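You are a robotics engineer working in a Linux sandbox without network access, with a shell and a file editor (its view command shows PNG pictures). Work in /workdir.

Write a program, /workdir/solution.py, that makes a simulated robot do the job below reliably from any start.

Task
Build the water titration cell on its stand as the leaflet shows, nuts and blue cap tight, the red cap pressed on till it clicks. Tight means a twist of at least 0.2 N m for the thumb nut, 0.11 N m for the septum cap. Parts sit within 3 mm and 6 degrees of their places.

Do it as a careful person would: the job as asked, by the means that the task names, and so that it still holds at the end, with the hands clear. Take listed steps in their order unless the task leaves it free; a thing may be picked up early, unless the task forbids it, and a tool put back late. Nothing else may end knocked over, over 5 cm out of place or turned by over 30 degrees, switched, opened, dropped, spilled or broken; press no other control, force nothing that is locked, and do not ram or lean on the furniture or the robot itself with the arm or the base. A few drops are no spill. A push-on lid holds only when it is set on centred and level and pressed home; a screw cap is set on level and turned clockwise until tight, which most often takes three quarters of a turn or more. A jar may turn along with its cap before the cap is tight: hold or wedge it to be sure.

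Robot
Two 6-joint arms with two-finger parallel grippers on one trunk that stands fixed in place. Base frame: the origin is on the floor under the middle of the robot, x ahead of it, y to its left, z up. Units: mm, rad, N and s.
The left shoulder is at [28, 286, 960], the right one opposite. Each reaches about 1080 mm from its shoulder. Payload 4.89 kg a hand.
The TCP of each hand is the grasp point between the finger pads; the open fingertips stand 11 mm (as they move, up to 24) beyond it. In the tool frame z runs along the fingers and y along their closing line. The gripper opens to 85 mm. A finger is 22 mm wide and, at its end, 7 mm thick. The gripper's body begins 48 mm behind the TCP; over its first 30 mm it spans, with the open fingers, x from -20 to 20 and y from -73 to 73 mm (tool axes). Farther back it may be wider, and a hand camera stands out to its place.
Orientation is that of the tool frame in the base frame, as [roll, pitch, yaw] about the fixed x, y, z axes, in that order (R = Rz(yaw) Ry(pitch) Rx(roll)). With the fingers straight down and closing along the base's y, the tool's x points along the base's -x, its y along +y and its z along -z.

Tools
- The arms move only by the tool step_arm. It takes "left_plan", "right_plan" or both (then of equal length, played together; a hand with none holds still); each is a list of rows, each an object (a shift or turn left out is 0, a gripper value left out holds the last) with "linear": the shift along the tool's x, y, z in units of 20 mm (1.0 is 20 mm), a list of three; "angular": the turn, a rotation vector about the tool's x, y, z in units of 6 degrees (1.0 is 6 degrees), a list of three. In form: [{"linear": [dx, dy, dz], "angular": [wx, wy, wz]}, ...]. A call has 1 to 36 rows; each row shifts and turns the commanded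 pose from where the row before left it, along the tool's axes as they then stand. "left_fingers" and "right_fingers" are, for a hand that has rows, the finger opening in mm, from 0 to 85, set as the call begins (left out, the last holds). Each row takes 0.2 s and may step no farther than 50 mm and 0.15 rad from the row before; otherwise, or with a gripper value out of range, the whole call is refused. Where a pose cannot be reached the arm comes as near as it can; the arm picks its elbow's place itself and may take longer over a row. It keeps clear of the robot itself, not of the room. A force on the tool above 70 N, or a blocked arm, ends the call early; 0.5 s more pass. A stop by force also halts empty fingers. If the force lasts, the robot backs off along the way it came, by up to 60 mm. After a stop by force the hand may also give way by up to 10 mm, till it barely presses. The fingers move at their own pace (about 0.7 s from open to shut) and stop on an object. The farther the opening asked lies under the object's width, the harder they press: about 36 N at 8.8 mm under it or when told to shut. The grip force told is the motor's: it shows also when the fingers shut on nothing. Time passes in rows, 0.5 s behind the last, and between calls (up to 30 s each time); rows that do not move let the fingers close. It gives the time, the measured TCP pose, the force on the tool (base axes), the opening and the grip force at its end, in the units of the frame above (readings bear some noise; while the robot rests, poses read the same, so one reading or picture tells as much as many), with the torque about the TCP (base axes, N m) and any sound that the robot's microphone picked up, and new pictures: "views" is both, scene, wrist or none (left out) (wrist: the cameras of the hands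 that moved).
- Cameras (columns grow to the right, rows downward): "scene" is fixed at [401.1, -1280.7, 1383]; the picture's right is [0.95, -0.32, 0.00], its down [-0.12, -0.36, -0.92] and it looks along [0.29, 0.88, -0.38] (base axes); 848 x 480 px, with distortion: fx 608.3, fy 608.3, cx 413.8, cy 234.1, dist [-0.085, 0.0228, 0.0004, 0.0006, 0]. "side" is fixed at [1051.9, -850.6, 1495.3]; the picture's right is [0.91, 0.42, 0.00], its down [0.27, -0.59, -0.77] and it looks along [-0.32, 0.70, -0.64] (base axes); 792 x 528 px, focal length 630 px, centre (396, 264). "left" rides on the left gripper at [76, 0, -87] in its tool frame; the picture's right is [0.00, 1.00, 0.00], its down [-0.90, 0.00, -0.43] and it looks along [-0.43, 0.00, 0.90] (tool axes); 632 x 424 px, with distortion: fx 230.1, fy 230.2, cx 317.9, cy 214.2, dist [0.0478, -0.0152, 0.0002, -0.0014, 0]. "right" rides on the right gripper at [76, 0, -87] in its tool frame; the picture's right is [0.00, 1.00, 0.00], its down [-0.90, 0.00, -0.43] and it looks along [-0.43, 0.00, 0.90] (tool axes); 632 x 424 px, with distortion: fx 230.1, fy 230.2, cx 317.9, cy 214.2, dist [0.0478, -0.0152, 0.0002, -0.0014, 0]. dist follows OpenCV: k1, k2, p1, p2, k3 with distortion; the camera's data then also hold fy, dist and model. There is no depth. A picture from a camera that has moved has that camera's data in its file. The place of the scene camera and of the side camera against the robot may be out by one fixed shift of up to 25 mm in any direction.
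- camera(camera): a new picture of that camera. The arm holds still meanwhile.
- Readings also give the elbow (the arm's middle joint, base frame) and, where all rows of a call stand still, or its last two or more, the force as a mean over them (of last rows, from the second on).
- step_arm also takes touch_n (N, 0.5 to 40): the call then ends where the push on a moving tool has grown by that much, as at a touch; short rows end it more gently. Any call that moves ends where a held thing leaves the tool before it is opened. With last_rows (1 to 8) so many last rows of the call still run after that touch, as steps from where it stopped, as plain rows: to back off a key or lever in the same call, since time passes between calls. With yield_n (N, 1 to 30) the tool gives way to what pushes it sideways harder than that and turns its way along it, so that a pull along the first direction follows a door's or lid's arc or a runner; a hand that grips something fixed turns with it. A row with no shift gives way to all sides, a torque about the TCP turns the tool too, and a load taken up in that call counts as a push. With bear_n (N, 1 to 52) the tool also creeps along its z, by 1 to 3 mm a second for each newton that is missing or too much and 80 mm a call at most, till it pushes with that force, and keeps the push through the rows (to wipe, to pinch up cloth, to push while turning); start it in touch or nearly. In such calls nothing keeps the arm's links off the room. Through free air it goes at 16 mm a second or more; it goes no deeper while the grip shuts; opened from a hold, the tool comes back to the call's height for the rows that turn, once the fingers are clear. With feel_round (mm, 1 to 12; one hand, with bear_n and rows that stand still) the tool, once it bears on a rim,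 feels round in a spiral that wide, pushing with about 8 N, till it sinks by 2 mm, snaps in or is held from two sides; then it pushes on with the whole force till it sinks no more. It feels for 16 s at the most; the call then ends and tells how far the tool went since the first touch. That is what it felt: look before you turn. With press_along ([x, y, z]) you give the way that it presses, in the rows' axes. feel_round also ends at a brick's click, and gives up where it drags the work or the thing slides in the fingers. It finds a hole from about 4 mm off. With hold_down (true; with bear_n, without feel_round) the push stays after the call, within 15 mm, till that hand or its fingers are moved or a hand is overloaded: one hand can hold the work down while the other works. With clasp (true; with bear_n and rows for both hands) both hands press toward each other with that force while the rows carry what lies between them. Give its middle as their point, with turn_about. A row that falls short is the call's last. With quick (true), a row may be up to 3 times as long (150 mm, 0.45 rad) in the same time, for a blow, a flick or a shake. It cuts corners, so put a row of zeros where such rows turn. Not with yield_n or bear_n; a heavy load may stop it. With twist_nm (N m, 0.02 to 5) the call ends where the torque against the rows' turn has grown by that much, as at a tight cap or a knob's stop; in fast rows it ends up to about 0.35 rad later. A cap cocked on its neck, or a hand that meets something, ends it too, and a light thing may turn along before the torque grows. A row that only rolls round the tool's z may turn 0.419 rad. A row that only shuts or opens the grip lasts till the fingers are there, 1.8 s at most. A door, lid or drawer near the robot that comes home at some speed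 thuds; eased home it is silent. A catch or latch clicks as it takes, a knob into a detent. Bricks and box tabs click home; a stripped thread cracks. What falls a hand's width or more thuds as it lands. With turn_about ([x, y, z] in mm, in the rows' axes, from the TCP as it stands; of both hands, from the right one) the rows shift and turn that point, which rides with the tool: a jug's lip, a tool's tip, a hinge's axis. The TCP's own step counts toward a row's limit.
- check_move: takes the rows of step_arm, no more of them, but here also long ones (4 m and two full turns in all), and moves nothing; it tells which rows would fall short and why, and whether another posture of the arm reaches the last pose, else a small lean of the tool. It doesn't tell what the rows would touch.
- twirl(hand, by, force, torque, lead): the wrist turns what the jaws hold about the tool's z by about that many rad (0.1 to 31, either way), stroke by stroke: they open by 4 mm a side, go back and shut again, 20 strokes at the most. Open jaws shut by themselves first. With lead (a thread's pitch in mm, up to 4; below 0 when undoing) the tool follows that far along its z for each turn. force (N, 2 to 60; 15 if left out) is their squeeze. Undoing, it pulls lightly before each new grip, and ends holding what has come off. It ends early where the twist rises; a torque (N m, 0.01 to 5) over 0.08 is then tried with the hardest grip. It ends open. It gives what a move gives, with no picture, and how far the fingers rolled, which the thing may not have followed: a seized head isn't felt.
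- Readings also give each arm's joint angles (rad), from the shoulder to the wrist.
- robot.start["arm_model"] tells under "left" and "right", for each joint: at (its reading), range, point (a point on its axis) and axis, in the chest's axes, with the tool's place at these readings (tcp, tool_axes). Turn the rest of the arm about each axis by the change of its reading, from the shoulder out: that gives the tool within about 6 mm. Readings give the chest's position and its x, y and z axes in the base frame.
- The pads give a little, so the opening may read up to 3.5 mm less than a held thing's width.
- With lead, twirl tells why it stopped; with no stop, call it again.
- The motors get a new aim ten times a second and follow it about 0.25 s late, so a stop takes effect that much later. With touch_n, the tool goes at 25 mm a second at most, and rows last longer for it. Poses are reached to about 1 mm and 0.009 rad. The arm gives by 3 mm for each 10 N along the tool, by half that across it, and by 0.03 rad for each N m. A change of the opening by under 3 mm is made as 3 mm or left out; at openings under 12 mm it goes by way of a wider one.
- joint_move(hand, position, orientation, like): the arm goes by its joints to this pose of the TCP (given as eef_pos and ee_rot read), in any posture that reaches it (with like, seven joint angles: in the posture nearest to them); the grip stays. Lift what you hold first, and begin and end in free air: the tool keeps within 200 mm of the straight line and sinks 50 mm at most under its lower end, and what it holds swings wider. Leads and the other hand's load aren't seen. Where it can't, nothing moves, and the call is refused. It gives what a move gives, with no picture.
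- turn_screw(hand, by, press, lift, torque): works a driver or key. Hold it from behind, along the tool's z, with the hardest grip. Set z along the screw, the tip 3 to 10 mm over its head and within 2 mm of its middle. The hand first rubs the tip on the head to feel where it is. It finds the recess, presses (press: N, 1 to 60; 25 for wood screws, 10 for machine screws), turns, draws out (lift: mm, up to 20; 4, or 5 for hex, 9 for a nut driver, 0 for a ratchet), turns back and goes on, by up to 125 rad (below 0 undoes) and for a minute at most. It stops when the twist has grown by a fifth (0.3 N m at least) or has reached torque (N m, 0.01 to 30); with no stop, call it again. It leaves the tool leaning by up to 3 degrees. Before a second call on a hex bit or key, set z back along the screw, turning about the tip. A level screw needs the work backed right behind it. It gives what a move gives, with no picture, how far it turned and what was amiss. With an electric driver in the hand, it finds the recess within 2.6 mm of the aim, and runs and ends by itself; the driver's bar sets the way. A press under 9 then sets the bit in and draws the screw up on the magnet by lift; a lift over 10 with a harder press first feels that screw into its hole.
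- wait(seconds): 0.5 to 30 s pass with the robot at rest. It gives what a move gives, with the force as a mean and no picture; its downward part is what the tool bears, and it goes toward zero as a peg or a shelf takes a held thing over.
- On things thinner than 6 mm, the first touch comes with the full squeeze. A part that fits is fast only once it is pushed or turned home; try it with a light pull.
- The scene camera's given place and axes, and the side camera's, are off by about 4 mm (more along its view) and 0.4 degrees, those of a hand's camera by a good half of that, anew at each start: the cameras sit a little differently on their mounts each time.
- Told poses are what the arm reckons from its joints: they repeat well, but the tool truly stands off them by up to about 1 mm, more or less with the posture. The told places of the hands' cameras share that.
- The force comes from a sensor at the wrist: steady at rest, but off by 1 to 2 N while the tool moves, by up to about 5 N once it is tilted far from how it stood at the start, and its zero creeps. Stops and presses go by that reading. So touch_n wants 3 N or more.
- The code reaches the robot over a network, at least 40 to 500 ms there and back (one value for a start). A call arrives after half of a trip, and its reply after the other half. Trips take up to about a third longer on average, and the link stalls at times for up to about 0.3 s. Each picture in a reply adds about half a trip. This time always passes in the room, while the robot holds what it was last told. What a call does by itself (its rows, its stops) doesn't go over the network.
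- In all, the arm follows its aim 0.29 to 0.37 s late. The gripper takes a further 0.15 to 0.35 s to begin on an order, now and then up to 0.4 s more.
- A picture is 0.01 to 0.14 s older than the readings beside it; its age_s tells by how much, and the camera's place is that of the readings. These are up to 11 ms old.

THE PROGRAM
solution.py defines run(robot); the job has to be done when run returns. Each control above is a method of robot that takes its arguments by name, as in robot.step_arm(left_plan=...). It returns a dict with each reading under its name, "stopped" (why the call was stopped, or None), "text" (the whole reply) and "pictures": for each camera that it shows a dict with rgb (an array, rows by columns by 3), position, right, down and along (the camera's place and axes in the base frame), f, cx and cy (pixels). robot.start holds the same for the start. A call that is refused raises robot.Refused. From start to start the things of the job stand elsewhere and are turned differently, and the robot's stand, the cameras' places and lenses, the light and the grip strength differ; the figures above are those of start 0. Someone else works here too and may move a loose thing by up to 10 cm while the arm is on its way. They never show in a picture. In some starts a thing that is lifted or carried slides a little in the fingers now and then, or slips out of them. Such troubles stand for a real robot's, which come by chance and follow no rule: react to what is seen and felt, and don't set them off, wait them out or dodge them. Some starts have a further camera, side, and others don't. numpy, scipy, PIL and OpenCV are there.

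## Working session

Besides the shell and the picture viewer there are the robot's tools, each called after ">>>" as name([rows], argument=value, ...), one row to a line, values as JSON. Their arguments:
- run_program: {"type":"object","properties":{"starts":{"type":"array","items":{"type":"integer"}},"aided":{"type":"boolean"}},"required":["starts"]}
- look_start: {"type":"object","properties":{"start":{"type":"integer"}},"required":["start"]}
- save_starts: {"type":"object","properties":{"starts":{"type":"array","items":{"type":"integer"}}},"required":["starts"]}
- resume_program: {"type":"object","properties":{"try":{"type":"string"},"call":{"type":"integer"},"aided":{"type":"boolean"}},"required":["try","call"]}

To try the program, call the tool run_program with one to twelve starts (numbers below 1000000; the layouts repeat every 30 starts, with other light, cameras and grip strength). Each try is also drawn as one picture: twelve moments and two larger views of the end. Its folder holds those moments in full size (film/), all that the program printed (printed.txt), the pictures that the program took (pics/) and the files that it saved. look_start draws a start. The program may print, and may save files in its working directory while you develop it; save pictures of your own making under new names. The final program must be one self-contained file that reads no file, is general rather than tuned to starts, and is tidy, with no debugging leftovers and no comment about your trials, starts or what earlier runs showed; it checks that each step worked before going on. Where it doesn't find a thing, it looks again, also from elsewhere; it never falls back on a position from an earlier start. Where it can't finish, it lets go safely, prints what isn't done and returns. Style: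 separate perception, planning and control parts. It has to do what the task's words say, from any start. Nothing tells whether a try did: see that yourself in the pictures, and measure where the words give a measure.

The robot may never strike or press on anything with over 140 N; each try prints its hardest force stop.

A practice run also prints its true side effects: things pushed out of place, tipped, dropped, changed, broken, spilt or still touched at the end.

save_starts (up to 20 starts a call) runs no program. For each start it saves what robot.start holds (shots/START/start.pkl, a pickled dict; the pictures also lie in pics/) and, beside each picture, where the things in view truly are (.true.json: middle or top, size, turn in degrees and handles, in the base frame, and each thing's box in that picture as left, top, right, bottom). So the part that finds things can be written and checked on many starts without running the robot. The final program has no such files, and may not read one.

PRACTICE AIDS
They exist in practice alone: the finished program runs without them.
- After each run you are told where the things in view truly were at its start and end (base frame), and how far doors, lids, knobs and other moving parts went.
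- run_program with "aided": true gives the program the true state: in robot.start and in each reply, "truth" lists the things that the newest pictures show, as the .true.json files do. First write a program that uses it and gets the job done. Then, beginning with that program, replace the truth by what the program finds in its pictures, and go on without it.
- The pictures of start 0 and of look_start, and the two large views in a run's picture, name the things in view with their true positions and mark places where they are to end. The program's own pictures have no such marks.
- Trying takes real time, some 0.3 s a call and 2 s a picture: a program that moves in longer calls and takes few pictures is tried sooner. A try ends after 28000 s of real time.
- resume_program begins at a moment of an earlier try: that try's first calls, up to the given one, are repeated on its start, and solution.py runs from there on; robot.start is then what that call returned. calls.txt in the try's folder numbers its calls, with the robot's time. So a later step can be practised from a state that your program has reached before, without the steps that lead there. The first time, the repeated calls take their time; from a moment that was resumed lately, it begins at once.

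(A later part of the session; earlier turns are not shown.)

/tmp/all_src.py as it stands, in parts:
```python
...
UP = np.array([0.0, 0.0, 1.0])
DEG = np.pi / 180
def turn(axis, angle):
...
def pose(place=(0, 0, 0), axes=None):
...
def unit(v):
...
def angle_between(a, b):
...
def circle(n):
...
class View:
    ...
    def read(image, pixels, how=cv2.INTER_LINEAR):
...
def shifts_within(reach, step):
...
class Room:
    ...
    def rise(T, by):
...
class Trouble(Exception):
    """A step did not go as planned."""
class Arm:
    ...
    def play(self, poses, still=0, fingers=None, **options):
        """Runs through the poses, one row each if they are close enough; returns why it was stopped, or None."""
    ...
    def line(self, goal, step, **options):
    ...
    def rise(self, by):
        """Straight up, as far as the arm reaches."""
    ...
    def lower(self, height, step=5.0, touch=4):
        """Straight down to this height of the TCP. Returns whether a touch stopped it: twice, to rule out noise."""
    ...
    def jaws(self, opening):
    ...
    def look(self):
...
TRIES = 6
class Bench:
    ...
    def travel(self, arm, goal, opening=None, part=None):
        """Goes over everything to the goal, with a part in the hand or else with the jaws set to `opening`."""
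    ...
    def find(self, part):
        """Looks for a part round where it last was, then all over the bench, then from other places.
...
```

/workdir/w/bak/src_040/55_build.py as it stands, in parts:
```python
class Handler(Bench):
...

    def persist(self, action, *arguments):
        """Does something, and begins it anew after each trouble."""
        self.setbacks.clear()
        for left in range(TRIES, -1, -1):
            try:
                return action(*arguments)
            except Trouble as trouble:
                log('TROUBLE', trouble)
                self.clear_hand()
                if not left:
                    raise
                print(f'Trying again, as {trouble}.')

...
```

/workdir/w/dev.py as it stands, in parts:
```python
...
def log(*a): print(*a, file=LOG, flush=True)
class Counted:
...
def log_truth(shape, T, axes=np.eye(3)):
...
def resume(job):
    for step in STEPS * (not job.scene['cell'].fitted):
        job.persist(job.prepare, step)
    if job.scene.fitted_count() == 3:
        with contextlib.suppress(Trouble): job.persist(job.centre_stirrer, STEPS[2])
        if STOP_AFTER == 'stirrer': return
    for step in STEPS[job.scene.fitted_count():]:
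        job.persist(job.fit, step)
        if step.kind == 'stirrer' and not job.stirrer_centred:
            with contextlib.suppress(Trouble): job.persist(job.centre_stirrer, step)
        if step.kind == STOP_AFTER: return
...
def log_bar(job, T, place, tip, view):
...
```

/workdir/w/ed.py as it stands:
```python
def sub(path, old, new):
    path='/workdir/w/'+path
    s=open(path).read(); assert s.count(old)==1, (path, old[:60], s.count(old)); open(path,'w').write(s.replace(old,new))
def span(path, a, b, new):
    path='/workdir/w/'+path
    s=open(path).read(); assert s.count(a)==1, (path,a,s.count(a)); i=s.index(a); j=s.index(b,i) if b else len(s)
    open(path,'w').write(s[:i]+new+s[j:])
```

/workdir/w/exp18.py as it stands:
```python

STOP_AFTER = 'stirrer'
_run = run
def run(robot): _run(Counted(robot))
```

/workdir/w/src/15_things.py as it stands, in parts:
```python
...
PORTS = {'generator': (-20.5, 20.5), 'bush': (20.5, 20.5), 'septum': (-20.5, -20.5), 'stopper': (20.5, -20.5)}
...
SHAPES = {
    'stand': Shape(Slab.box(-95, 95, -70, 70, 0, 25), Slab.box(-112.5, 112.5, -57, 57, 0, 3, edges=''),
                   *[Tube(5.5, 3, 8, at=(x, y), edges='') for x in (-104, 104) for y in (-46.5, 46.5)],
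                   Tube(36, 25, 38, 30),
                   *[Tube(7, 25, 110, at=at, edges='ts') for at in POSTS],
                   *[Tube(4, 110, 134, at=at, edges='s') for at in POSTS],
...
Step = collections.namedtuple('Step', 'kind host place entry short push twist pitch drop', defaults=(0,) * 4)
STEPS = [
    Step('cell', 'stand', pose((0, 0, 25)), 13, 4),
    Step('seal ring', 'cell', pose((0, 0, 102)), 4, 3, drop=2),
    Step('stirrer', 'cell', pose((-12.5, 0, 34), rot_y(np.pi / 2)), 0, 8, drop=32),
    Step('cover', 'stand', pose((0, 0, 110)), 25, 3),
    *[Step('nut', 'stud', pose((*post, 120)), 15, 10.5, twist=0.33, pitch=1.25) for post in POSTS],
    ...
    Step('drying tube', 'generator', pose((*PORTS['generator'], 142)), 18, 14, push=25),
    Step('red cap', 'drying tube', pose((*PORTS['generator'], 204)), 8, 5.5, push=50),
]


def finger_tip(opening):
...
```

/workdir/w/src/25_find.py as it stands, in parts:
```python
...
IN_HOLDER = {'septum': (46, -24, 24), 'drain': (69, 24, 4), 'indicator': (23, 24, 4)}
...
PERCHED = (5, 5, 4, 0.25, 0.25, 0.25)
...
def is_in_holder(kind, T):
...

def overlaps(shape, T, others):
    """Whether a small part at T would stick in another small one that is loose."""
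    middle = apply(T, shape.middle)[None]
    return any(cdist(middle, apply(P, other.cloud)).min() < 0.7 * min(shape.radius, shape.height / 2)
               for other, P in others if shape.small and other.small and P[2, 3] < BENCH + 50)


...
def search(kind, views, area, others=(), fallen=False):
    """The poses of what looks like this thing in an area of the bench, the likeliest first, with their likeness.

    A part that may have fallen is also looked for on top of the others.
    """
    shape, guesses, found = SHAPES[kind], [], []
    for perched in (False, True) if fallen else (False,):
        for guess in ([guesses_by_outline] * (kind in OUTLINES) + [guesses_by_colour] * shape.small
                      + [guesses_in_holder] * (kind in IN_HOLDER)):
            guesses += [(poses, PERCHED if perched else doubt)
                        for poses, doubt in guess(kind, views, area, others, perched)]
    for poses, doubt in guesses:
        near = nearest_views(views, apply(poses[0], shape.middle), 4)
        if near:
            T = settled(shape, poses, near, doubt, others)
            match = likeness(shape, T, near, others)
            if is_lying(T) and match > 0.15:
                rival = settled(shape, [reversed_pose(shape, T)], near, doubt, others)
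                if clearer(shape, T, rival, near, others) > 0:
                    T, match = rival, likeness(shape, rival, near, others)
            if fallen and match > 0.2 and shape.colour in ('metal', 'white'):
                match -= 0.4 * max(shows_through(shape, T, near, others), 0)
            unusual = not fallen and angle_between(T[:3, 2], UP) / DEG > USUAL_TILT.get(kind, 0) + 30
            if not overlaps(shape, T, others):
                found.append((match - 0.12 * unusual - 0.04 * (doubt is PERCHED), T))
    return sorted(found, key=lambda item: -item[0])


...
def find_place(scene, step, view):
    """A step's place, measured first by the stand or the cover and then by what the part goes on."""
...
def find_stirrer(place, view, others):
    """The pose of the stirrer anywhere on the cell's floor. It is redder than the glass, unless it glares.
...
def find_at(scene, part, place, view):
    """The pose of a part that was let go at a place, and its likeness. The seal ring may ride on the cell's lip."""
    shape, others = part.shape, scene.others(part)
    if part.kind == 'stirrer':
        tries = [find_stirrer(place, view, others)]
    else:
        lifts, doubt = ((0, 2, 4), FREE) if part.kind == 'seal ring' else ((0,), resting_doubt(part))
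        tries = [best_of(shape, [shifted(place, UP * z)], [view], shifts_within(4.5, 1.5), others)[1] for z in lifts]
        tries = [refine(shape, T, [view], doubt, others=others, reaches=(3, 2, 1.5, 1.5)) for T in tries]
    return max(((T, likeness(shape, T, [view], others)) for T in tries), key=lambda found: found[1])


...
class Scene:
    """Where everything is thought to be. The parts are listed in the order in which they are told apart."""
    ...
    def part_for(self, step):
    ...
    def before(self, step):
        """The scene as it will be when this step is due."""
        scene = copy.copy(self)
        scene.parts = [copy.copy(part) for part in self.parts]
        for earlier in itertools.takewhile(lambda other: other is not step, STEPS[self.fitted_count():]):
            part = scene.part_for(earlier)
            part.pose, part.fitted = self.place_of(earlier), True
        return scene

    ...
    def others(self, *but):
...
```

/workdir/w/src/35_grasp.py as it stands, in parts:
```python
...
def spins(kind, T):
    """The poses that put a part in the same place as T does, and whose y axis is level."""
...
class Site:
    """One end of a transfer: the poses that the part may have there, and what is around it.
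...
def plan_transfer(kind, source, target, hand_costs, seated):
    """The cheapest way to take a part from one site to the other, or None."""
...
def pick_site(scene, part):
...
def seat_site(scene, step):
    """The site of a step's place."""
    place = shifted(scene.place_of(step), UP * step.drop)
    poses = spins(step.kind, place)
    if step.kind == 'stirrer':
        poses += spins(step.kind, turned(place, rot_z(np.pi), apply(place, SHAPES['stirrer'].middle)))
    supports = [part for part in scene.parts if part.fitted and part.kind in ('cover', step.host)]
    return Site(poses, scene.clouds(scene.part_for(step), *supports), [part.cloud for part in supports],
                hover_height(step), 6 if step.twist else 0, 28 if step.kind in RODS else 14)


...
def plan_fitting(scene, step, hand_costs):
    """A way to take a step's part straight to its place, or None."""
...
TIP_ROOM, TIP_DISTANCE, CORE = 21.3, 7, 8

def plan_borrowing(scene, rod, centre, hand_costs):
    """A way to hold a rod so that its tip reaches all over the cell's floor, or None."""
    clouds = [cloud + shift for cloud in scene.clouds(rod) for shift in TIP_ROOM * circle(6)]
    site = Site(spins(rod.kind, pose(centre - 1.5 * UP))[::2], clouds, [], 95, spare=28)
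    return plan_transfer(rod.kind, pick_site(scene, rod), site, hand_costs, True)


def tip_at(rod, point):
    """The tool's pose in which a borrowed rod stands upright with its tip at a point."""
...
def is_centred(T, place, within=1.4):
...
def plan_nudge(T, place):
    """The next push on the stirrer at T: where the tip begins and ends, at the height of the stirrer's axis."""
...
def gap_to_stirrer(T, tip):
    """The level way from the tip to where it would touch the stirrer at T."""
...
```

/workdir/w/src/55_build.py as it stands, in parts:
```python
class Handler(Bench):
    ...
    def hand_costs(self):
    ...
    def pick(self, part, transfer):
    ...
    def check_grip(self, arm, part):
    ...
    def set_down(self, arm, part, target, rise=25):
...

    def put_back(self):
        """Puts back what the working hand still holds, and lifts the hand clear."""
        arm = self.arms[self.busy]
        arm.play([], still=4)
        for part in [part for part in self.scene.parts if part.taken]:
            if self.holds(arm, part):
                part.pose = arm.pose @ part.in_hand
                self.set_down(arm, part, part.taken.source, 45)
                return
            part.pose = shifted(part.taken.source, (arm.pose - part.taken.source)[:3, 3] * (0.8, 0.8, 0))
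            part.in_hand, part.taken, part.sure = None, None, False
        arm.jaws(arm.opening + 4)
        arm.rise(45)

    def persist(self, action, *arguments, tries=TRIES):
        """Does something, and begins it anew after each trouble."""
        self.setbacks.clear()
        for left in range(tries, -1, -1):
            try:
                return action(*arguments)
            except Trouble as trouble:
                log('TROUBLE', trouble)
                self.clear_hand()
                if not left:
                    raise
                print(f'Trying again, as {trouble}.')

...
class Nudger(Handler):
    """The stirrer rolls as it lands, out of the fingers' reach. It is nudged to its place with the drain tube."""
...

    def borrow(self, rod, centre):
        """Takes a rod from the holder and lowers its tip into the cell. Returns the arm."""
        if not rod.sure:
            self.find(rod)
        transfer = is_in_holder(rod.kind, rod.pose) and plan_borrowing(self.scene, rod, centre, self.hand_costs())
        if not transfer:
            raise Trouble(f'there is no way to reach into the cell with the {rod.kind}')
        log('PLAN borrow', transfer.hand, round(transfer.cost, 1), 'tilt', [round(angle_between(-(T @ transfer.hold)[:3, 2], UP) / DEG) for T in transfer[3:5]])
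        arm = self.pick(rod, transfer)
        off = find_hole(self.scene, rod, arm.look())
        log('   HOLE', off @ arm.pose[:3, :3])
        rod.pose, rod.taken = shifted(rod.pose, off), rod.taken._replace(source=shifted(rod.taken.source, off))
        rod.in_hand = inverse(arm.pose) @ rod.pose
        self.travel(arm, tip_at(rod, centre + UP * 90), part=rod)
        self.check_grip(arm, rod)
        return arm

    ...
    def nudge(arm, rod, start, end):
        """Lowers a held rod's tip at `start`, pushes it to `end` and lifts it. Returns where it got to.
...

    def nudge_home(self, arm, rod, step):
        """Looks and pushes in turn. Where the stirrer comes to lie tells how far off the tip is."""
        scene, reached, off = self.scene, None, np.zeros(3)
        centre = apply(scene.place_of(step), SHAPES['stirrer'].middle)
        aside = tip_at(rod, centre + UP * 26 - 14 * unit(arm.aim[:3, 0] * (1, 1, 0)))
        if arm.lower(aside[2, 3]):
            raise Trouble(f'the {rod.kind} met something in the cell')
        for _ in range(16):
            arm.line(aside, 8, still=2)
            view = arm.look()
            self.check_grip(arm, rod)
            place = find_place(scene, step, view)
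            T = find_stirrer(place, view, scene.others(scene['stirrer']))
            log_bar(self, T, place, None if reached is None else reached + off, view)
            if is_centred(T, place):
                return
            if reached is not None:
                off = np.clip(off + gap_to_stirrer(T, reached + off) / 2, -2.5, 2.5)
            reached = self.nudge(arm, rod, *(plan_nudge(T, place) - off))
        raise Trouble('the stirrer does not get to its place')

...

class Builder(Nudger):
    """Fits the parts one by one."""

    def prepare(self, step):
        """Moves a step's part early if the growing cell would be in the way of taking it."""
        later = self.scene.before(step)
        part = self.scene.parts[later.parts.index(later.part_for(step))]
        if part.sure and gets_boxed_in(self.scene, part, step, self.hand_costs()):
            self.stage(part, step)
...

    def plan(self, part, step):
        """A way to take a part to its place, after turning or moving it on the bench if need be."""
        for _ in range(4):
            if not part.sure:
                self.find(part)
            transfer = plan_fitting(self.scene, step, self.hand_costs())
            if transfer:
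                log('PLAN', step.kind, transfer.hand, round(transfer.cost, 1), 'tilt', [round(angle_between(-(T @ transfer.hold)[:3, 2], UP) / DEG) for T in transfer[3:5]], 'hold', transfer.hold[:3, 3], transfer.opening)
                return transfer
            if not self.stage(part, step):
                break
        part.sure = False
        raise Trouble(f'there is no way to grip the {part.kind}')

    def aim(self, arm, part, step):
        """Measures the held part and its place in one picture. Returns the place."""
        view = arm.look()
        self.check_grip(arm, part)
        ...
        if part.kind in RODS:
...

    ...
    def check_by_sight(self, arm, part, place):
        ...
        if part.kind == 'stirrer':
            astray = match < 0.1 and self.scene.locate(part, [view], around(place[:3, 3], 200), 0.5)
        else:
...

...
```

```bash
cd /workdir/w; mkdir -p bak/src_045 && cp src/* bak/src_045/; cat > /tmp/p4.py <<'EOF'
import sys; sys.path.insert(0,'/workdir/w')
from ed import *
sub('src/25_find.py', '''def overlaps(shape, T, others):''', '''def guesses_in_cell(kind, views, area, others, perched):
    """A rod that fell into the cell stands on its floor, with its head against the wall."""
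    length = SHAPES[kind].height
    tips = [tip + UP * 4.5 for tip in shifts_within(22, 11)]
    for cell in [T for shape, T in others if shape is SHAPES['cell'] and perched]:
        for heads in np.split(38.5 * circle(36), 12):
            leans = [(tip, (head - tip) * (1, 1, 0)) for head in heads for tip in tips]
            yield [cell @ pose(tip, turn(unit(np.cross(UP, lean)), np.arcsin(np.linalg.norm(lean) / length)))
                   for tip, lean in leans], PERCHED


def overlaps(shape, T, others):''')
sub('src/25_find.py', '''                      + [guesses_in_holder] * (kind in IN_HOLDER)):''', '''                      + [guesses_in_holder] * (kind in IN_HOLDER) + [guesses_in_cell] * (kind == 'drain')):''')
sub('src/35_grasp.py', '''def plan_borrowing(scene, rod, centre, hand_costs):
    """A way to hold a rod so that its tip reaches all over the cell's floor, or None."""
    clouds = [cloud + shift for cloud in scene.clouds(rod) for shift in TIP_ROOM * circle(6)]
    site = Site(spins(rod.kind, pose(centre - 1.5 * UP))[::2], clouds, [], 95, spare=28)
    return plan_transfer(rod.kind, pick_site(scene, rod), site, hand_costs, True)
''', '''def plan_borrowing(scene, step, hand_costs):
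    """A way to hold a step's rod so that its tip reaches all over the cell's floor, or None."""
    rod = scene.part_for(step)
    clouds = [cloud + shift for cloud in scene.clouds(rod) for shift in TIP_ROOM * circle(6)]
    site = Site(spins(rod.kind, pose(scene['stirrer'].middle - 1.5 * UP))[::2], clouds, [], 95, spare=28)
    return plan_transfer(rod.kind, pick_site(scene, rod), site, hand_costs, True)


def plan_shelving(scene, step, hand_costs):
    """A way to stand a step's rod in the holder, or None."""
    rod = scene.part_for(step)
    site = Site(spins(rod.kind, scene.holder.pose @ pose(IN_HOLDER[rod.kind])), scene.clouds(rod), [], 45, spare=20)
    return plan_transfer(rod.kind, pick_site(scene, rod), site, hand_costs, True)
''')
# plan() moves to the Handler
s=open('/workdir/w/src/55_build.py').read()
i=s.index("    def plan(self, part, step):"); j=s.index("    def aim(self, arm, part, step):")
plan=s[i:j]; s=s[:i]+s[j:]
plan=plan.replace("def plan(self, part, step):","def plan(self, part, step, planner=plan_fitting):").replace("transfer = plan_fitting(self.scene","transfer = planner(self.scene")
s=s.replace("    def put_back(self):", plan+"    def put_back(self):")
open('/workdir/w/src/55_build.py','w').write(s)
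span('src/55_build.py', "    def borrow(self, rod, centre):", "        arm = self.pick(rod, transfer)\n        off", '''    def borrow(self, rod):
        """Takes a rod from the holder, after standing it there if it has fallen, and holds it over the cell."""
        step = STEP_OF[rod.kind]
        if not rod.sure:
            self.find(rod)
        if not is_in_holder(rod.kind, rod.pose):
            transfer = self.plan(rod, step, plan_shelving)
            self.set_down(self.pick(rod, transfer), rod, transfer.target, 40)
        transfer = plan_borrowing(self.scene, step, self.hand_costs())
        if transfer is None:
            raise Trouble(f'there is no way to reach into the cell with the {rod.kind}')
        log('PLAN borrow', transfer.hand, round(transfer.cost, 1), 'tilt', [round(angle_between(-(T @ transfer.hold)[:3, 2], UP) / DEG) for T in transfer[3:5]])
''')
sub('src/55_build.py', "self.travel(arm, tip_at(rod, centre + UP * 90), part=rod)", "self.travel(arm, tip_at(rod, self.scene['stirrer'].middle + UP * 90), part=rod)")
span('src/55_build.py', "    def nudge_home(self, arm, rod, step):", "class Builder", '''    def nudge_home(self, arm, rod, stirrer):
        """Looks and pushes in turn. Where the stirrer comes to lie tells how far off the tip is."""
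        reached, off = None, np.zeros(3)
        aside = tip_at(rod, stirrer.middle + UP * 26 - 14 * unit(arm.aim[:3, 0] * (1, 1, 0)))
        if arm.lower(aside[2, 3]):
            raise Trouble(f'the {rod.kind} met something in the cell')
        for _ in range(16):
            arm.line(aside, 8, still=2)
            view = arm.look()
            self.check_grip(arm, rod)
            place = find_place(self.scene, STEP_OF['stirrer'], view)
            T = find_stirrer(place, view, self.scene.others(stirrer))
            log_bar(self, T, place, None if reached is None else reached + off, view)
            if is_centred(T, place):
                return
            if reached is not None:
                off = np.clip(off + gap_to_stirrer(T, reached + off) / 2, -2.5, 2.5)
            reached = self.nudge(arm, rod, *(plan_nudge(T, place) - off))
        raise Trouble('the stirrer does not get to its place')

    def centre_stirrer(self):
        stirrer, rod = self.scene['stirrer'], self.scene['drain']
        arm = self.borrow(rod)
        try:
            self.nudge_home(arm, rod, stirrer)
        finally:
            arm.rise(max(0, tip_at(rod, stirrer.middle + UP * 93)[2, 3] - arm.aim[2, 3]))
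        self.check_grip(arm, rod)
        self.set_down(arm, rod, rod.taken.source, 40)
        self.stirrer_centred = True


''')
sub('src/15_things.py', """    Step('red cap', 'drying tube', pose((*PORTS['generator'], 204)), 8, 5.5, push=50),
]
""", """    Step('red cap', 'drying tube', pose((*PORTS['generator'], 204)), 8, 5.5, push=50),
]
STEP_OF = {step.kind: step for step in STEPS}
""")
sub('src/55_build.py', "            if step.kind == 'stirrer':\n                with contextlib.suppress(Trouble):\n                    self.persist(self.centre_stirrer, step, tries=3)", "            if step.kind == 'stirrer' and not self.stirrer_centred:\n                with contextlib.suppress(Trouble):\n                    self.persist(self.centre_stirrer)")
sub('src/55_build.py', "def persist(self, action, *arguments, tries=TRIES):", "def persist(self, action, *arguments):")
sub('src/55_build.py', "for left in range(tries, -1, -1):", "for left in range(TRIES, -1, -1):")
sub('src/55_build.py', """        if part.kind == 'stirrer':
            self.stirrer_centred = is_centred(part.pose, place, 1.2)
        part.pose, part.fitted""", """        part.pose, part.fitted""")
sub('src/55_build.py', """            astray = match < 0.1 and self.scene.locate""", """            self.stirrer_centred = is_centred(part.pose, find_place(self.scene, STEP_OF['stirrer'], view), 1.2)
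            astray = match < 0.1 and self.scene.locate""")
s=open('/workdir/w/dev.py').read().replace("job.persist(job.centre_stirrer, STEPS[2])","job.persist(job.centre_stirrer)").replace("job.persist(job.centre_stirrer, step)","job.persist(job.centre_stirrer)")
open('/workdir/w/dev.py','w').write(s)
open('/workdir/w/exp20.py','w').write('''
STOP_AFTER = 'stirrer'
# lets go of the borrowed rod on purpose at these nudges (tip x, y, z from the stirrer's place), to test the recovery
DROPS = DROPLIST
_home = Nudger.nudge_home
def home(self, arm, rod, stirrer):
    if DROPS:
        p = stirrer.middle + np.array(DROPS.pop(0))
        if np.hypot(*(p - stirrer.middle)[:2]) > 50:
            arm.rise(40); self.travel(arm, tip_at(rod, p), part=rod)
        else:
            arm.line(tip_at(rod, stirrer.middle + UP * (p - stirrer.middle)[2]), 8); arm.line(tip_at(rod, p), 8, still=2)
        arm.jaws(24); arm.play([], still=8); arm.jaws(0); log('DROPPED')
        self.check_grip(arm, rod)
    _home(self, arm, rod, stirrer)
Nudger.nudge_home = home
_note = Scene.note
def note(self, thing, T):
    _note(self, thing, T); log('NOTE', thing.kind, thing.middle, round(angle_between(T[:3, 2], UP) / DEG), thing.perched); log_truth(thing.shape, T)
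Scene.note = note
_run = run
def run(robot): _run(Counted(robot))
''')
EOF
python3 /tmp/p4.py; sed 's/DROPLIST/[(-10, 8, 26), (12, 0, 14), (0, 0, 70)]/' exp20.py > exp21.py; ./build.sh exp21.py 045_start646 done2
```

```text
{'tag': 'done2', 'call': 81, 'things': [{'kind': '
```

```bash
cd /workdir/w && ls; wc -l src/*; cat exp20.py; cat build.sh final.sh sum.sh
```

```text
a.png
aim.py
b.png
bak
build.sh
cam.py
clean_032.py
clean_040.py
dev.py
ed.py
exp1.py
exp10.py
exp11.py
exp12.py
exp13.py
exp14.py
exp15.py
exp16.py
exp17.py
exp18.py
exp19.py
exp2.py
exp20.py
exp21.py
exp3.py
exp4.py
exp5.py
exp6.py
exp7.py
exp8.py
exp9.py
final.sh
kin_test.py
lib0.py
lib7.py
mounts.pkl
off.py
rz.py
scene0.png
scene1.png
scene2.png
scene3.png
scene4.png
show.py
side.py
sights.pkl
sol_031.py
src
stand_rough.pkl
sum.sh
t1.py
t10.py
t11.py
t12.py
t13.py
t14.py
t15.py
t16.py
t17.py
t18.py
t19.py
t2.py
t20.py
t21.py
t22.py
t23.py
t24.py
t25.py
t26.py
t27.py
t28.py
t3.py
t30.py
t31.py
t32.py
t33.py
t34.py
t35.py
t36.py
t37.py
t38.py
t39.py
t4.py
t40.py
t41.py
t42.py
t43.py
t43b.py
t44.py
t45.py
t46.py
t47.py
t48.py
t49.py
t5.py
t50.py
t51.py
t52.py
t53.py
t54.py
t55.py
t56.py
t57.py
t58.py
t59.py
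t6.py
t60.py
t61.py
t62.py
t63.py
t64.py
t65.py
t7.py
t8.py
t9.py
truth.py
unused.py
    89 src/00_head.py
   126 src/10_shape.py
   145 src/15_things.py
   415 src/20_view.py
   426 src/25_find.py
   221 src/30_kin.py
   346 src/35_grasp.py
   149 src/40_arm.py
   147 src/50_job.py
   448 src/55_build.py
  2512 total

STOP_AFTER = 'stirrer'
# lets go of the borrowed rod on purpose at these nudges (tip x, y, z from the stirrer's place), to test the recovery
DROPS = DROPLIST
_home = Nudger.nudge_home
def home(self, arm, rod, stirrer):
    if DROPS:
        p = stirrer.middle + np.array(DROPS.pop(0))
        if np.hypot(*(p - stirrer.middle)[:2]) > 50:
            arm.rise(40); self.travel(arm, tip_at(rod, p), part=rod)
        else:
            arm.line(tip_at(rod, stirrer.middle + UP * (p - stirrer.middle)[2]), 8); arm.line(tip_at(rod, p), 8, still=2)
        arm.jaws(24); arm.play([], still=8); arm.jaws(0); log('DROPPED')
        self.check_grip(arm, rod)
    _home(self, arm, rod, stirrer)
Nudger.nudge_home = home
_note = Scene.note
def note(self, thing, T):
    _note(self, thing, T); log('NOTE', thing.kind, thing.middle, round(angle_between(T[:3, 2], UP) / DEG), thing.perched); log_truth(thing.shape, T)
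Scene.note = note
_run = run
def run(robot): _run(Counted(robot))
#!/bin/bash
# usage: build.sh experiment.py [run tag] -> solution.py with dev hooks (and the state of a checkpoint)
cd /workdir; cat w/src/*.py w/dev.py w/lib7.py "w/$1" > solution.py
if [ -n "$2" ]; then L=$(grep -F "'tag': '$3'" runs/$2/state.txt | tail -1); echo "STATE = $L" >> solution.py; echo "$L" | cut -c1-50; fi
python3 -m py_compile solution.py
#!/bin/bash
# the clean program: the sources without the dev hooks
cd /workdir
cat w/src/*.py | grep -vE '^\s*(log|log_truth|log_bar|trace|keep|checkpoint)\(|# dev$' > ${1:-solution.py}
python3 -m py_compile ${1:-solution.py} && wc -l ${1:-solution.py}
#!/bin/bash
# one-line summary per start of a run
for d in /workdir/runs/$1_start*; do echo "== ${d##*start}: $(tail -1 $d/printed.txt | cut -c1-100) | $(grep -c '^== checkpoint done' $d/log.txt) done | $(grep -E '^TROUBLE|^STAGE|no low' $d/log.txt | sed -E 's/^(STAGE [a-z ]+) [-0-9[].*/\1/; s/^TROUBLE /!/; s/the //g; s/; commanded.*//' | cut -c1-70 | tr '\n' ';' | cut -c1-${2:-600})"; done
```

```bash
cd /workdir/w && cat src/55_build.py
```

```text
class Handler(Bench):
    """Picks parts up and sets them down."""

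    def hand_costs(self):
        return {hand: 0.7 * (hand != self.busy) + 3 * self.setbacks[hand] for hand in HANDS}

    def inspect(self, arm, part, expected):
        """Checks from close by that a part is where it was thought to be, and notes just where."""
        view, others = arm.look(), self.scene.others(part)
        seen, otherwise = find_closely(part, expected, view, others)
        log('   seen', part.kind, (seen[:3, 3] - expected[:3, 3]) @ arm.pose[:3, :3], round(likeness(part.shape, seen, [view], others), 2))
        moved = np.linalg.norm(apply(seen, part.shape.middle) - apply(expected, part.shape.middle))
        part.sure = likeness(part.shape, seen, [view], others) > 0.27 and (otherwise or moved < 5)
        if not part.sure:
            raise Trouble(f'the {part.kind} is not where it was')
        if otherwise:
            part.pose = seen
            raise Trouble(f'the {part.kind} is turned another way than it seemed')
        part.pose = min(spins(part.kind, seen), key=lambda T: angle_between(T[:3, 1], seen[:3, 1]))

    def grip(self, part, transfer):
        """Looks at a part from just above, comes down on it and shuts the jaws. Returns the arm."""
        arm, grasp = self.use(transfer.hand), transfer.source @ transfer.hold
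        rise = max(45, part.cloud[:, 2].max() - BENCH + 22 - lowest(grasp, transfer.opening))
        self.travel(arm, within_reach(arm.hand, shifted(grasp, UP * rise)), transfer.opening)
        self.inspect(arm, part, transfer.source)
        grasp, part.sure = part.pose @ transfer.hold, False
        arm.settle(shifted(grasp, UP * (arm.pose[2, 3] - grasp[2, 3])), 0.8)
        if arm.lower(grasp[2, 3] + 4):
            raise Trouble(f'the fingers met something above the {part.kind}')
        arm.settle(shifted(grasp, UP * 4), 0.8)
        to_bench = lowest(grasp, transfer.width) < 3 and is_lying(part.pose) and part.shape.radius < 8
        if arm.lower(grasp[2, 3] - 6 * to_bench, 1.5, 3):
            if arm.pose[2, 3] > grasp[2, 3] + 2.5:
                raise Trouble(f'the fingers met something beside the {part.kind}')
            arm.line(shifted(arm.aim, UP * 0.6), 1)
        arm.jaws(0)
        part.in_hand, part.taken = inverse(arm.pose) @ part.pose, transfer._replace(source=part.pose)
        part.in_hand[1, 3] = inverse(transfer.hold)[1, 3]
        self.check_grip(arm, part)
        return arm

    def pick(self, part, transfer):
        rise = 45 if self.scene.supports(part) else 15
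        arm = self.grip(part, transfer)
        arm.rise(rise)
        self.check_grip(arm, part)
        return arm

    @staticmethod
    def holds(arm, part):
        return abs(arm.opening - part.taken.width) < 3.5

    def check_grip(self, arm, part):
        part.pose = arm.pose @ part.in_hand
        if not self.holds(arm, part):
            raise Trouble(f'the {part.kind} is not in the jaws')

    @staticmethod
    def let_go(arm, part, rise=45):
        opening = part.taken.width + 6
        part.pose, part.in_hand, part.taken, part.perched = arm.pose @ part.in_hand, None, None, False
        arm.jaws(opening)
        arm.rise(rise)

    def set_down(self, arm, part, target, rise=25):
        goal = target @ inverse(part.in_hand)
        self.travel(arm, shifted(goal, UP * rise), part=part)
        self.check_grip(arm, part)
        if part.kind in RODS and is_in_holder(part.kind, target):
            self.tap_for_hole(arm, goal)
        arm.lower(goal[2, 3] - LAYING_AIR - 6, 2.5, 3)
        self.let_go(arm, part)
        part.pose, part.sure = target, not is_lying(target)

    @staticmethod
    def tap_for_hole(arm, goal):
        """Taps round with a held rod, which may have swung between the pads, till it enters its hole in the holder."""
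        across = goal[:3, 1]
        for x, y in sorted(itertools.product(np.arange(-10, 11, 2.5), (0, 2, -2)), key=lambda s: abs(s[0]) + 3 * abs(s[1])):
            arm.settle(shifted(goal, x * np.cross(UP, across) + y * across + UP * (arm.pose - goal)[2, 3]))
            log('   TAP', x, y)
            if not arm.lower(goal[2, 3] + 14, 2.5, 3):
                return
            arm.rise(5)
        raise Trouble('the hole in the holder cannot be found')

    def drag(self, part, hand, start, way):
        """Drags or rolls a part aside under the shut fingertips."""
        arm = self.use(hand)
        self.travel(arm, within_reach(hand, shifted(start, UP * 45)), 40)
        self.inspect(arm, part, part.pose)
        arm.jaws(0)
        arm.settle(shifted(start, UP * 8), 0.8)
        zero, part.sure = arm.force, False
        arm.lower(start[2, 3] - 3, 1.5, 3)
        arm.push(3, zero, start[2, 3] - 3)
        arm.line(shifted(arm.aim, way), 3)
        arm.rise(45)

    def stage(self, part, step):
        """Moves a part so that it comes nearer to being held as its step needs. Returns whether there was a way."""
        transfer = plan_staging(self.scene, part, step, self.hand_costs())
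        if transfer:
            log('STAGE', part.kind, transfer.hand, round(transfer.cost, 1), transfer.target[:3, 3], transfer.source[2, 2].round(1), transfer.target[2, 2].round(1), [round(angle_between(-(T @ transfer.hold)[:3, 2], UP) / DEG) for T in transfer[3:5]], transfer.width)
            self.set_down(self.pick(part, transfer), part, transfer.target)
            return True
        dragging = plan_dragging(self.scene, part)
        if dragging:
            log('STAGE drag', part.kind, dragging[0], dragging[2])
            self.drag(part, *dragging)
        return bool(dragging)

    def plan(self, part, step, planner=plan_fitting):
        """A way to take a part to its place, after turning or moving it on the bench if need be."""
        for _ in range(4):
            if not part.sure:
                self.find(part)
            transfer = planner(self.scene, step, self.hand_costs())
            if transfer:
                log('PLAN', step.kind, transfer.hand, round(transfer.cost, 1), 'tilt', [round(angle_between(-(T @ transfer.hold)[:3, 2], UP) / DEG) for T in transfer[3:5]], 'hold', transfer.hold[:3, 3], transfer.opening)
                return transfer
            if not self.stage(part, step):
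                break
        part.sure = False
        raise Trouble(f'there is no way to grip the {part.kind}')

    def put_back(self):
        """Puts back what the working hand still holds, and lifts the hand clear."""
        arm = self.arms[self.busy]
        arm.play([], still=4)
        for part in [part for part in self.scene.parts if part.taken]:
            if self.holds(arm, part):
                part.pose = arm.pose @ part.in_hand
                self.set_down(arm, part, part.taken.source, 45)
                return
            part.pose = shifted(part.taken.source, (arm.pose - part.taken.source)[:3, 3] * (0.8, 0.8, 0))
            part.in_hand, part.taken, part.sure = None, None, False
        arm.jaws(arm.opening + 4)
        arm.rise(45)

    def persist(self, action, *arguments):
        """Does something, and begins it anew after each trouble."""
        self.setbacks.clear()
        for left in range(TRIES, -1, -1):
            try:
                return action(*arguments)
            except Trouble as trouble:
                log('TROUBLE', trouble)
                self.clear_hand()
                if not left:
                    raise
                print(f'Trying again, as {trouble}.')

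    def clear_hand(self):
        """Empties and lifts the working hand. A part that cannot be put back is lowered onto whatever is under it."""
        try:
            self.put_back()
        except Trouble:
            log('TROUBLE in recovering')
            arm = self.arms[self.busy]
            for part in [part for part in self.scene.parts if part.taken]:
                if self.holds(arm, part):
                    arm.lower(BENCH)
                self.let_go(arm, part)
                part.sure = False


class Nudger(Handler):
    """The stirrer rolls as it lands, out of the fingers' reach. It is nudged to its place with the drain tube."""

    stirrer_centred = False

    def borrow(self, rod):
        """Takes a rod from the holder, after standing it there if it has fallen, and holds it over the cell."""
        step = STEP_OF[rod.kind]
        if not rod.sure:
            self.find(rod)
        if not is_in_holder(rod.kind, rod.pose):
            transfer = self.plan(rod, step, plan_shelving)
            self.set_down(self.pick(rod, transfer), rod, transfer.target, 40)
        transfer = plan_borrowing(self.scene, step, self.hand_costs())
        if transfer is None:
            raise Trouble(f'there is no way to reach into the cell with the {rod.kind}')
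        log('PLAN borrow', transfer.hand, round(transfer.cost, 1), 'tilt', [round(angle_between(-(T @ transfer.hold)[:3, 2], UP) / DEG) for T in transfer[3:5]])
        arm = self.pick(rod, transfer)
        off = find_hole(self.scene, rod, arm.look())
        log('   HOLE', off @ arm.pose[:3, :3])
        rod.pose, rod.taken = shifted(rod.pose, off), rod.taken._replace(source=shifted(rod.taken.source, off))
        rod.in_hand = inverse(arm.pose) @ rod.pose
        self.travel(arm, tip_at(rod, self.scene['stirrer'].middle + UP * 90), part=rod)
        self.check_grip(arm, rod)
        return arm

    @staticmethod
    def nudge(arm, rod, start, end):
        """Lowers a held rod's tip at `start`, pushes it to `end` and lifts it. Returns where it got to.

        By the wall the tip may land on top of the stirrer; it then rolls the stirrer, and None is returned.
        """
        above = tip_at(rod, start + UP * 12)
        arm.settle(above)
        on_top = arm.lower(above[2, 3] - 13.5, 2.5, 3) and arm.pose[2, 3] > above[2, 3] - 9
        if arm.pose[2, 3] > above[2, 3] - 12.5: log('   touched at', round(arm.pose[2, 3] - above[2, 3] + 16.5, 1))  # dev
        down = shifted(arm.aim, -0.9 * UP * on_top)
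        arm.play([down] * int(on_top) + between(down, shifted(down, end - start), 1.5, 1), still=1, touch_n=6)
        reached, back = (arm.pose @ rod.in_hand)[:3, 3], shifted(arm.aim, 2 * unit(start - end) * (not on_top))
        arm.play([back, shifted(back, UP * 6), shifted(back, UP * 14)])
        return None if on_top else reached

    def nudge_home(self, arm, rod, stirrer):
        """Looks and pushes in turn. Where the stirrer comes to lie tells how far off the tip is."""
        reached, off = None, np.zeros(3)
        aside = tip_at(rod, stirrer.middle + UP * 26 - 14 * unit(arm.aim[:3, 0] * (1, 1, 0)))
        if arm.lower(aside[2, 3]):
            raise Trouble(f'the {rod.kind} met something in the cell')
        for _ in range(16):
            arm.line(aside, 8, still=2)
            view = arm.look()
            self.check_grip(arm, rod)
            place = find_place(self.scene, STEP_OF['stirrer'], view)
            T = find_stirrer(place, view, self.scene.others(stirrer))
            log_bar(self, T, place, None if reached is None else reached + off, view)
            if is_centred(T, place):
                return
            if reached is not None:
                off = np.clip(off + gap_to_stirrer(T, reached + off) / 2, -2.5, 2.5)
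            reached = self.nudge(arm, rod, *(plan_nudge(T, place) - off))
        raise Trouble('the stirrer does not get to its place')

    def centre_stirrer(self):
        stirrer, rod = self.scene['stirrer'], self.scene['drain']
        arm = self.borrow(rod)
        try:
            self.nudge_home(arm, rod, stirrer)
        finally:
            arm.rise(max(0, tip_at(rod, stirrer.middle + UP * 93)[2, 3] - arm.aim[2, 3]))
        self.check_grip(arm, rod)
        self.set_down(arm, rod, rod.taken.source, 40)
        self.stirrer_centred = True


class Builder(Nudger):
    """Fits the parts one by one."""

    def prepare(self, step):
        """Moves a step's part early if the growing cell would be in the way of taking it."""
        later = self.scene.before(step)
        part = self.scene.parts[later.parts.index(later.part_for(step))]
        if part.sure and gets_boxed_in(self.scene, part, step, self.hand_costs()):
            self.stage(part, step)
            if not part.sure:
                self.find(part)

    def aim(self, arm, part, step):
        """Measures the held part and its place in one picture. Returns the place."""
        view = arm.look()
        self.check_grip(arm, part)
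        place = find_place(self.scene, step, view)
        if part.kind in RODS:
            part.pose, place = find_tip_and_bore(part.shape, part.pose, place, step, view)
            log_truth(part.shape, part.pose, arm.pose[:3, :3] * (1, 1, -1))
        elif part.kind != 'stirrer':
            part.pose = find_in_hand(part.shape, part.pose, view)
        part.in_hand = inverse(arm.pose) @ part.pose
        return nearest_spin(part.kind, place, part.pose)

    def aim_rod(self, arm, part, step, place):
        """Holds a rod's tip in front of its bore and measures both, till the tip shows where it was expected."""
        for _ in range(5):
            arm.settle(sighting(part, step, place), 1.2)
            expected = part.in_hand
            place = self.aim(arm, part, step)
            if apart(part.pose, arm.pose @ expected) < 2.5:
                return place
        raise Trouble(f'the tip of the {part.kind} cannot be seen')

    @staticmethod
    def descend(arm, part, step, place):
        """Brings the held part over a place and lowers it till it touches. Returns the TCP's height at that place."""
        goal = shifted(place, UP * step.drop) @ inverse(part.in_hand)
        home = goal[2, 3]
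        arm.settle(shifted(goal, UP * (arm.pose[2, 3] - home)), 1.0)
        if not arm.lower(home + step.entry + 4):
            arm.settle(shifted(goal, UP * (step.entry + 4)))
            arm.lower(home - 4 * (part.kind != 'stirrer'), 2.5)
        log('   LEFT', step.kind, round(arm.pose[2, 3] - home, 1), 'of', step.entry)
        return home

    def enter(self, arm, part, step):
        """Lowers the held part into its seat, feeling round if it catches. Returns its place."""
        for width in (3, 4, 5):
            place = self.aim(arm, part, step)
            home = self.descend(arm, part, step, place)
            if arm.pose[2, 3] - home > (2.5 if step.push else step.short) and not step.drop:
                arm.feel_round(width, 14 if step.push else 8)
                log('   LEFT after feeling', round(arm.pose[2, 3] - home, 1))
            self.check_grip(arm, part)
            log('   AIM', step.kind, arm.hand, 'yaw', round(heading(arm.pose) / DEG), 'vision', (place - self.scene.place_of(step))[:2, 3], 'final', (part.pose - self.scene.place_of(step))[:2, 3])
            if arm.pose[2, 3] - home < step.short:
                return place
            arm.rise(home + hover_height(step) - arm.pose[2, 3])
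        raise Trouble(f'the {part.kind} does not go in')

    def enter_rod(self, arm, part, step):
        """Like `enter`. A rod would swing between the pads if it were pushed before it is well inside its bore."""
        place = part.taken.target
        for x, y in ((0, 0), (0, 0), (0, 1.3), (0, -1.3), (1.6, 0), (-1.6, 0)):
            place, across = self.aim_rod(arm, part, step, place), arm.pose[:3, 1]
            home = self.descend(arm, part, step, shifted(place, x * np.cross(UP, across) + y * across))
            if 2.5 < arm.pose[2, 3] - home < 25:
                arm.feel_round(3, 14)
                log('   LEFT after feeling', round(arm.pose[2, 3] - home, 1))
            self.check_grip(arm, part)
            left = arm.pose[2, 3] - home
            if left < step.short:
                return place
            if left > step.entry - 6:  # its tip stands on the rim, which tells how far it sticks out
                part.in_hand = inverse(arm.pose) @ shifted(part.pose, UP * (step.entry - left))
            arm.rise(hover_height(step) - left)
        raise Trouble(f'the {part.kind} does not go in')

    def screw(self, arm, part, step, place):
        """Turns the held part clockwise, a quarter turn at a time, till it is tight. Ends with the jaws open.

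        Once the part resists, the strokes go in small steps. Its twist is the torque that goes when the jaws open.
        """
        start, axis = arm.pose, apply(arm.pose, part.in_hand[:3, 3])
        home, gently = (place @ inverse(part.in_hand))[2, 3], False

        def way(count):
            return [turned(start, rot_z(-a), axis) for a in np.linspace(0, np.pi / 2, count)]

        for _ in range(int(4 * step.short / step.pitch) + 8):
            stopped = None
            if gently:
                arm.wring(way(31)[1:], axis, step.twist)
            else:
                rows = [shifted(T, -UP * 1.5 * (start[2, 3] > home + 2)) for T in way(12)]
                stopped = arm.play(rows[:1] * 4 + rows, fingers=0, twist_nm=0.5 * step.twist)
            held, force, twist = self.holds(arm, part), arm.force, arm.torque_about(axis)
            arm.jaws(part.taken.width + 7)
            force, twist = force - arm.force, twist - arm.torque_about(axis)
            log('  stroke', _, gently, 'left', round(arm.pose[2, 3] - home, 1), 'twist', round(twist, 2), force, bool(stopped))
            pushed_aside = np.linalg.norm(force[:2]) > 11
            if gently and held and not pushed_aside and twist > 0.8 * step.twist:
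                return
            gently = twist > 0.3 * step.twist or pushed_aside or bool(stopped)
            shift = np.r_[0.5 * arm.give(force)[:2] * (not gently), max(-step.pitch / 4, home - start[2, 3])]
            start, axis = shifted(start, shift), axis + shift
            done = (heading(start) - heading(arm.aim) + 0.5) % (2 * np.pi) - 0.5
            arm.play(way(12)[:max(1, int(done / (np.pi / 22)))][::-1], still=2)
            arm.aim = arm.pose
            if not held:
                raise Trouble(f'the {part.kind} is not in the jaws')
            if gently:
                arm.settle(start, 1.0)
        raise Trouble(f'the {part.kind} does not get tight')

    def press(self, arm, part, place, force):
        """Feels for the part's top with the fingertips, and presses on it till it is home or harder does not help."""
        opening, axes = 6 * (part.kind == 'generator'), arm.aim[:3, :3]
        goal = pose(apply(place, UP * part.shape.height) - axes @ lowest_tip(axes), axes)
        arm.jaws(opening)
        arm.settle(shifted(goal, UP * (arm.pose[2, 3] - goal[2, 3])), 1.0)
        zero = arm.force
        arm.lower(goal[2, 3] - 5, 2.5)
        log('   TOP', part.kind, round(arm.pose[2, 3] - goal[2, 3], 1))
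        if force:
            arm.push(force, zero, goal[2, 3] - 4)
            log('   TOP pressed', round(arm.pose[2, 3] - goal[2, 3], 1), arm.force - zero, arm.clicked)
            if arm.pose[2, 3] - goal[2, 3] > 1.2 or part.kind == 'red cap' and not arm.clicked:
                arm.push(HARDEST_PUSH, zero, goal[2, 3] - 4)
                log('   TOP harder', round(arm.pose[2, 3] - goal[2, 3], 1), arm.force - zero, arm.clicked)
        height = arm.pose[2, 3] - goal[2, 3]
        arm.ease(zero)
        arm.rise(30)
        part.pose = shifted(place, UP * height)
        if abs(height) > 3 or part.kind == 'red cap' and not arm.clicked:
            raise Trouble(f'the {part.kind} is not home')

    def check_by_sight(self, arm, part, place):
        """Looks at a part that was let go. The stirrer shows faintly in the glass, so it is looked for outside too."""
        arm.jaws(50)
        view = arm.look()
        part.pose, match = find_at(self.scene, part, place, view)
        off = part.middle - apply(place, part.shape.middle)
        log('   SIGHT', part.kind, off, round(match, 2), round(angle_between(part.pose[:3, 2], place[:3, 2]) / DEG))
        if part.kind == 'stirrer':
            self.stirrer_centred = is_centred(part.pose, find_place(self.scene, STEP_OF['stirrer'], view), 1.2)
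            astray = match < 0.1 and self.scene.locate(part, [view], around(place[:3, 3], 200), 0.5)
        else:
            astray = match < 0.07 or np.linalg.norm(off) > 4.5 or off[2] > 1.5
        if astray:
            raise Trouble(f'the {part.kind} is not in its place')

    def fit(self, step):
        part = self.scene.part_for(step)
        transfer = self.plan(part, step)
        if step.twist and apart(transfer.source, transfer.target) < 3 and self.scene.supports(part):
            arm = self.grip(part, transfer)
            place = shifted(part.pose, UP * (transfer.target - part.pose)[2, 3])
        else:
            arm = self.pick(part, transfer)
            self.travel(arm, shifted(transfer.target @ inverse(part.in_hand), UP * hover_height(step)), part=part)
            self.check_grip(arm, part)
            arm.clicked = False
            place = (self.enter_rod if part.kind in RODS else self.enter)(arm, part, step)
        try:
            if step.twist:
                self.screw(arm, part, step, place)
        finally:
            self.let_go(arm, part, 70 if part.kind == 'stirrer' else 45)
            part.sure = True
        if step.push or step.twist:
            self.press(arm, part, place, step.push)
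        else:
            self.check_by_sight(arm, part, place)
        part.pose, part.fitted = nearest_spin(part.kind, self.scene.place_of(step), place), True
        checkpoint(self, f'done{sum(part.fitted for part in self.scene.parts) - 1}')

    def build(self):
        if restore(self): return resume(self)  # dev
        self.persist(self.survey)
        checkpoint(self, 'survey')
        for step in STEPS:
            with contextlib.suppress(Trouble):
                self.persist(self.prepare, step)
        for step in STEPS:
            self.persist(self.fit, step)
            if step.kind == 'stirrer' and not self.stirrer_centred:
                with contextlib.suppress(Trouble):
                    self.persist(self.centre_stirrer)
            if step.kind == STOP_AFTER: return  # dev


def run(robot):
    job = Builder(robot)
    for action in (job.build, job.withdraw):
        try:
            action()
        except Trouble as trouble:
            print(f'Stopped: {trouble}.')
    missing = ['centring the stirrer'] * (not job.stirrer_centred)
    missing += [step.kind for step in STEPS[job.scene.fitted_count():]]
    print('Not done: ' + ', '.join(missing) + '.' if missing else 'The cell is built.')
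```

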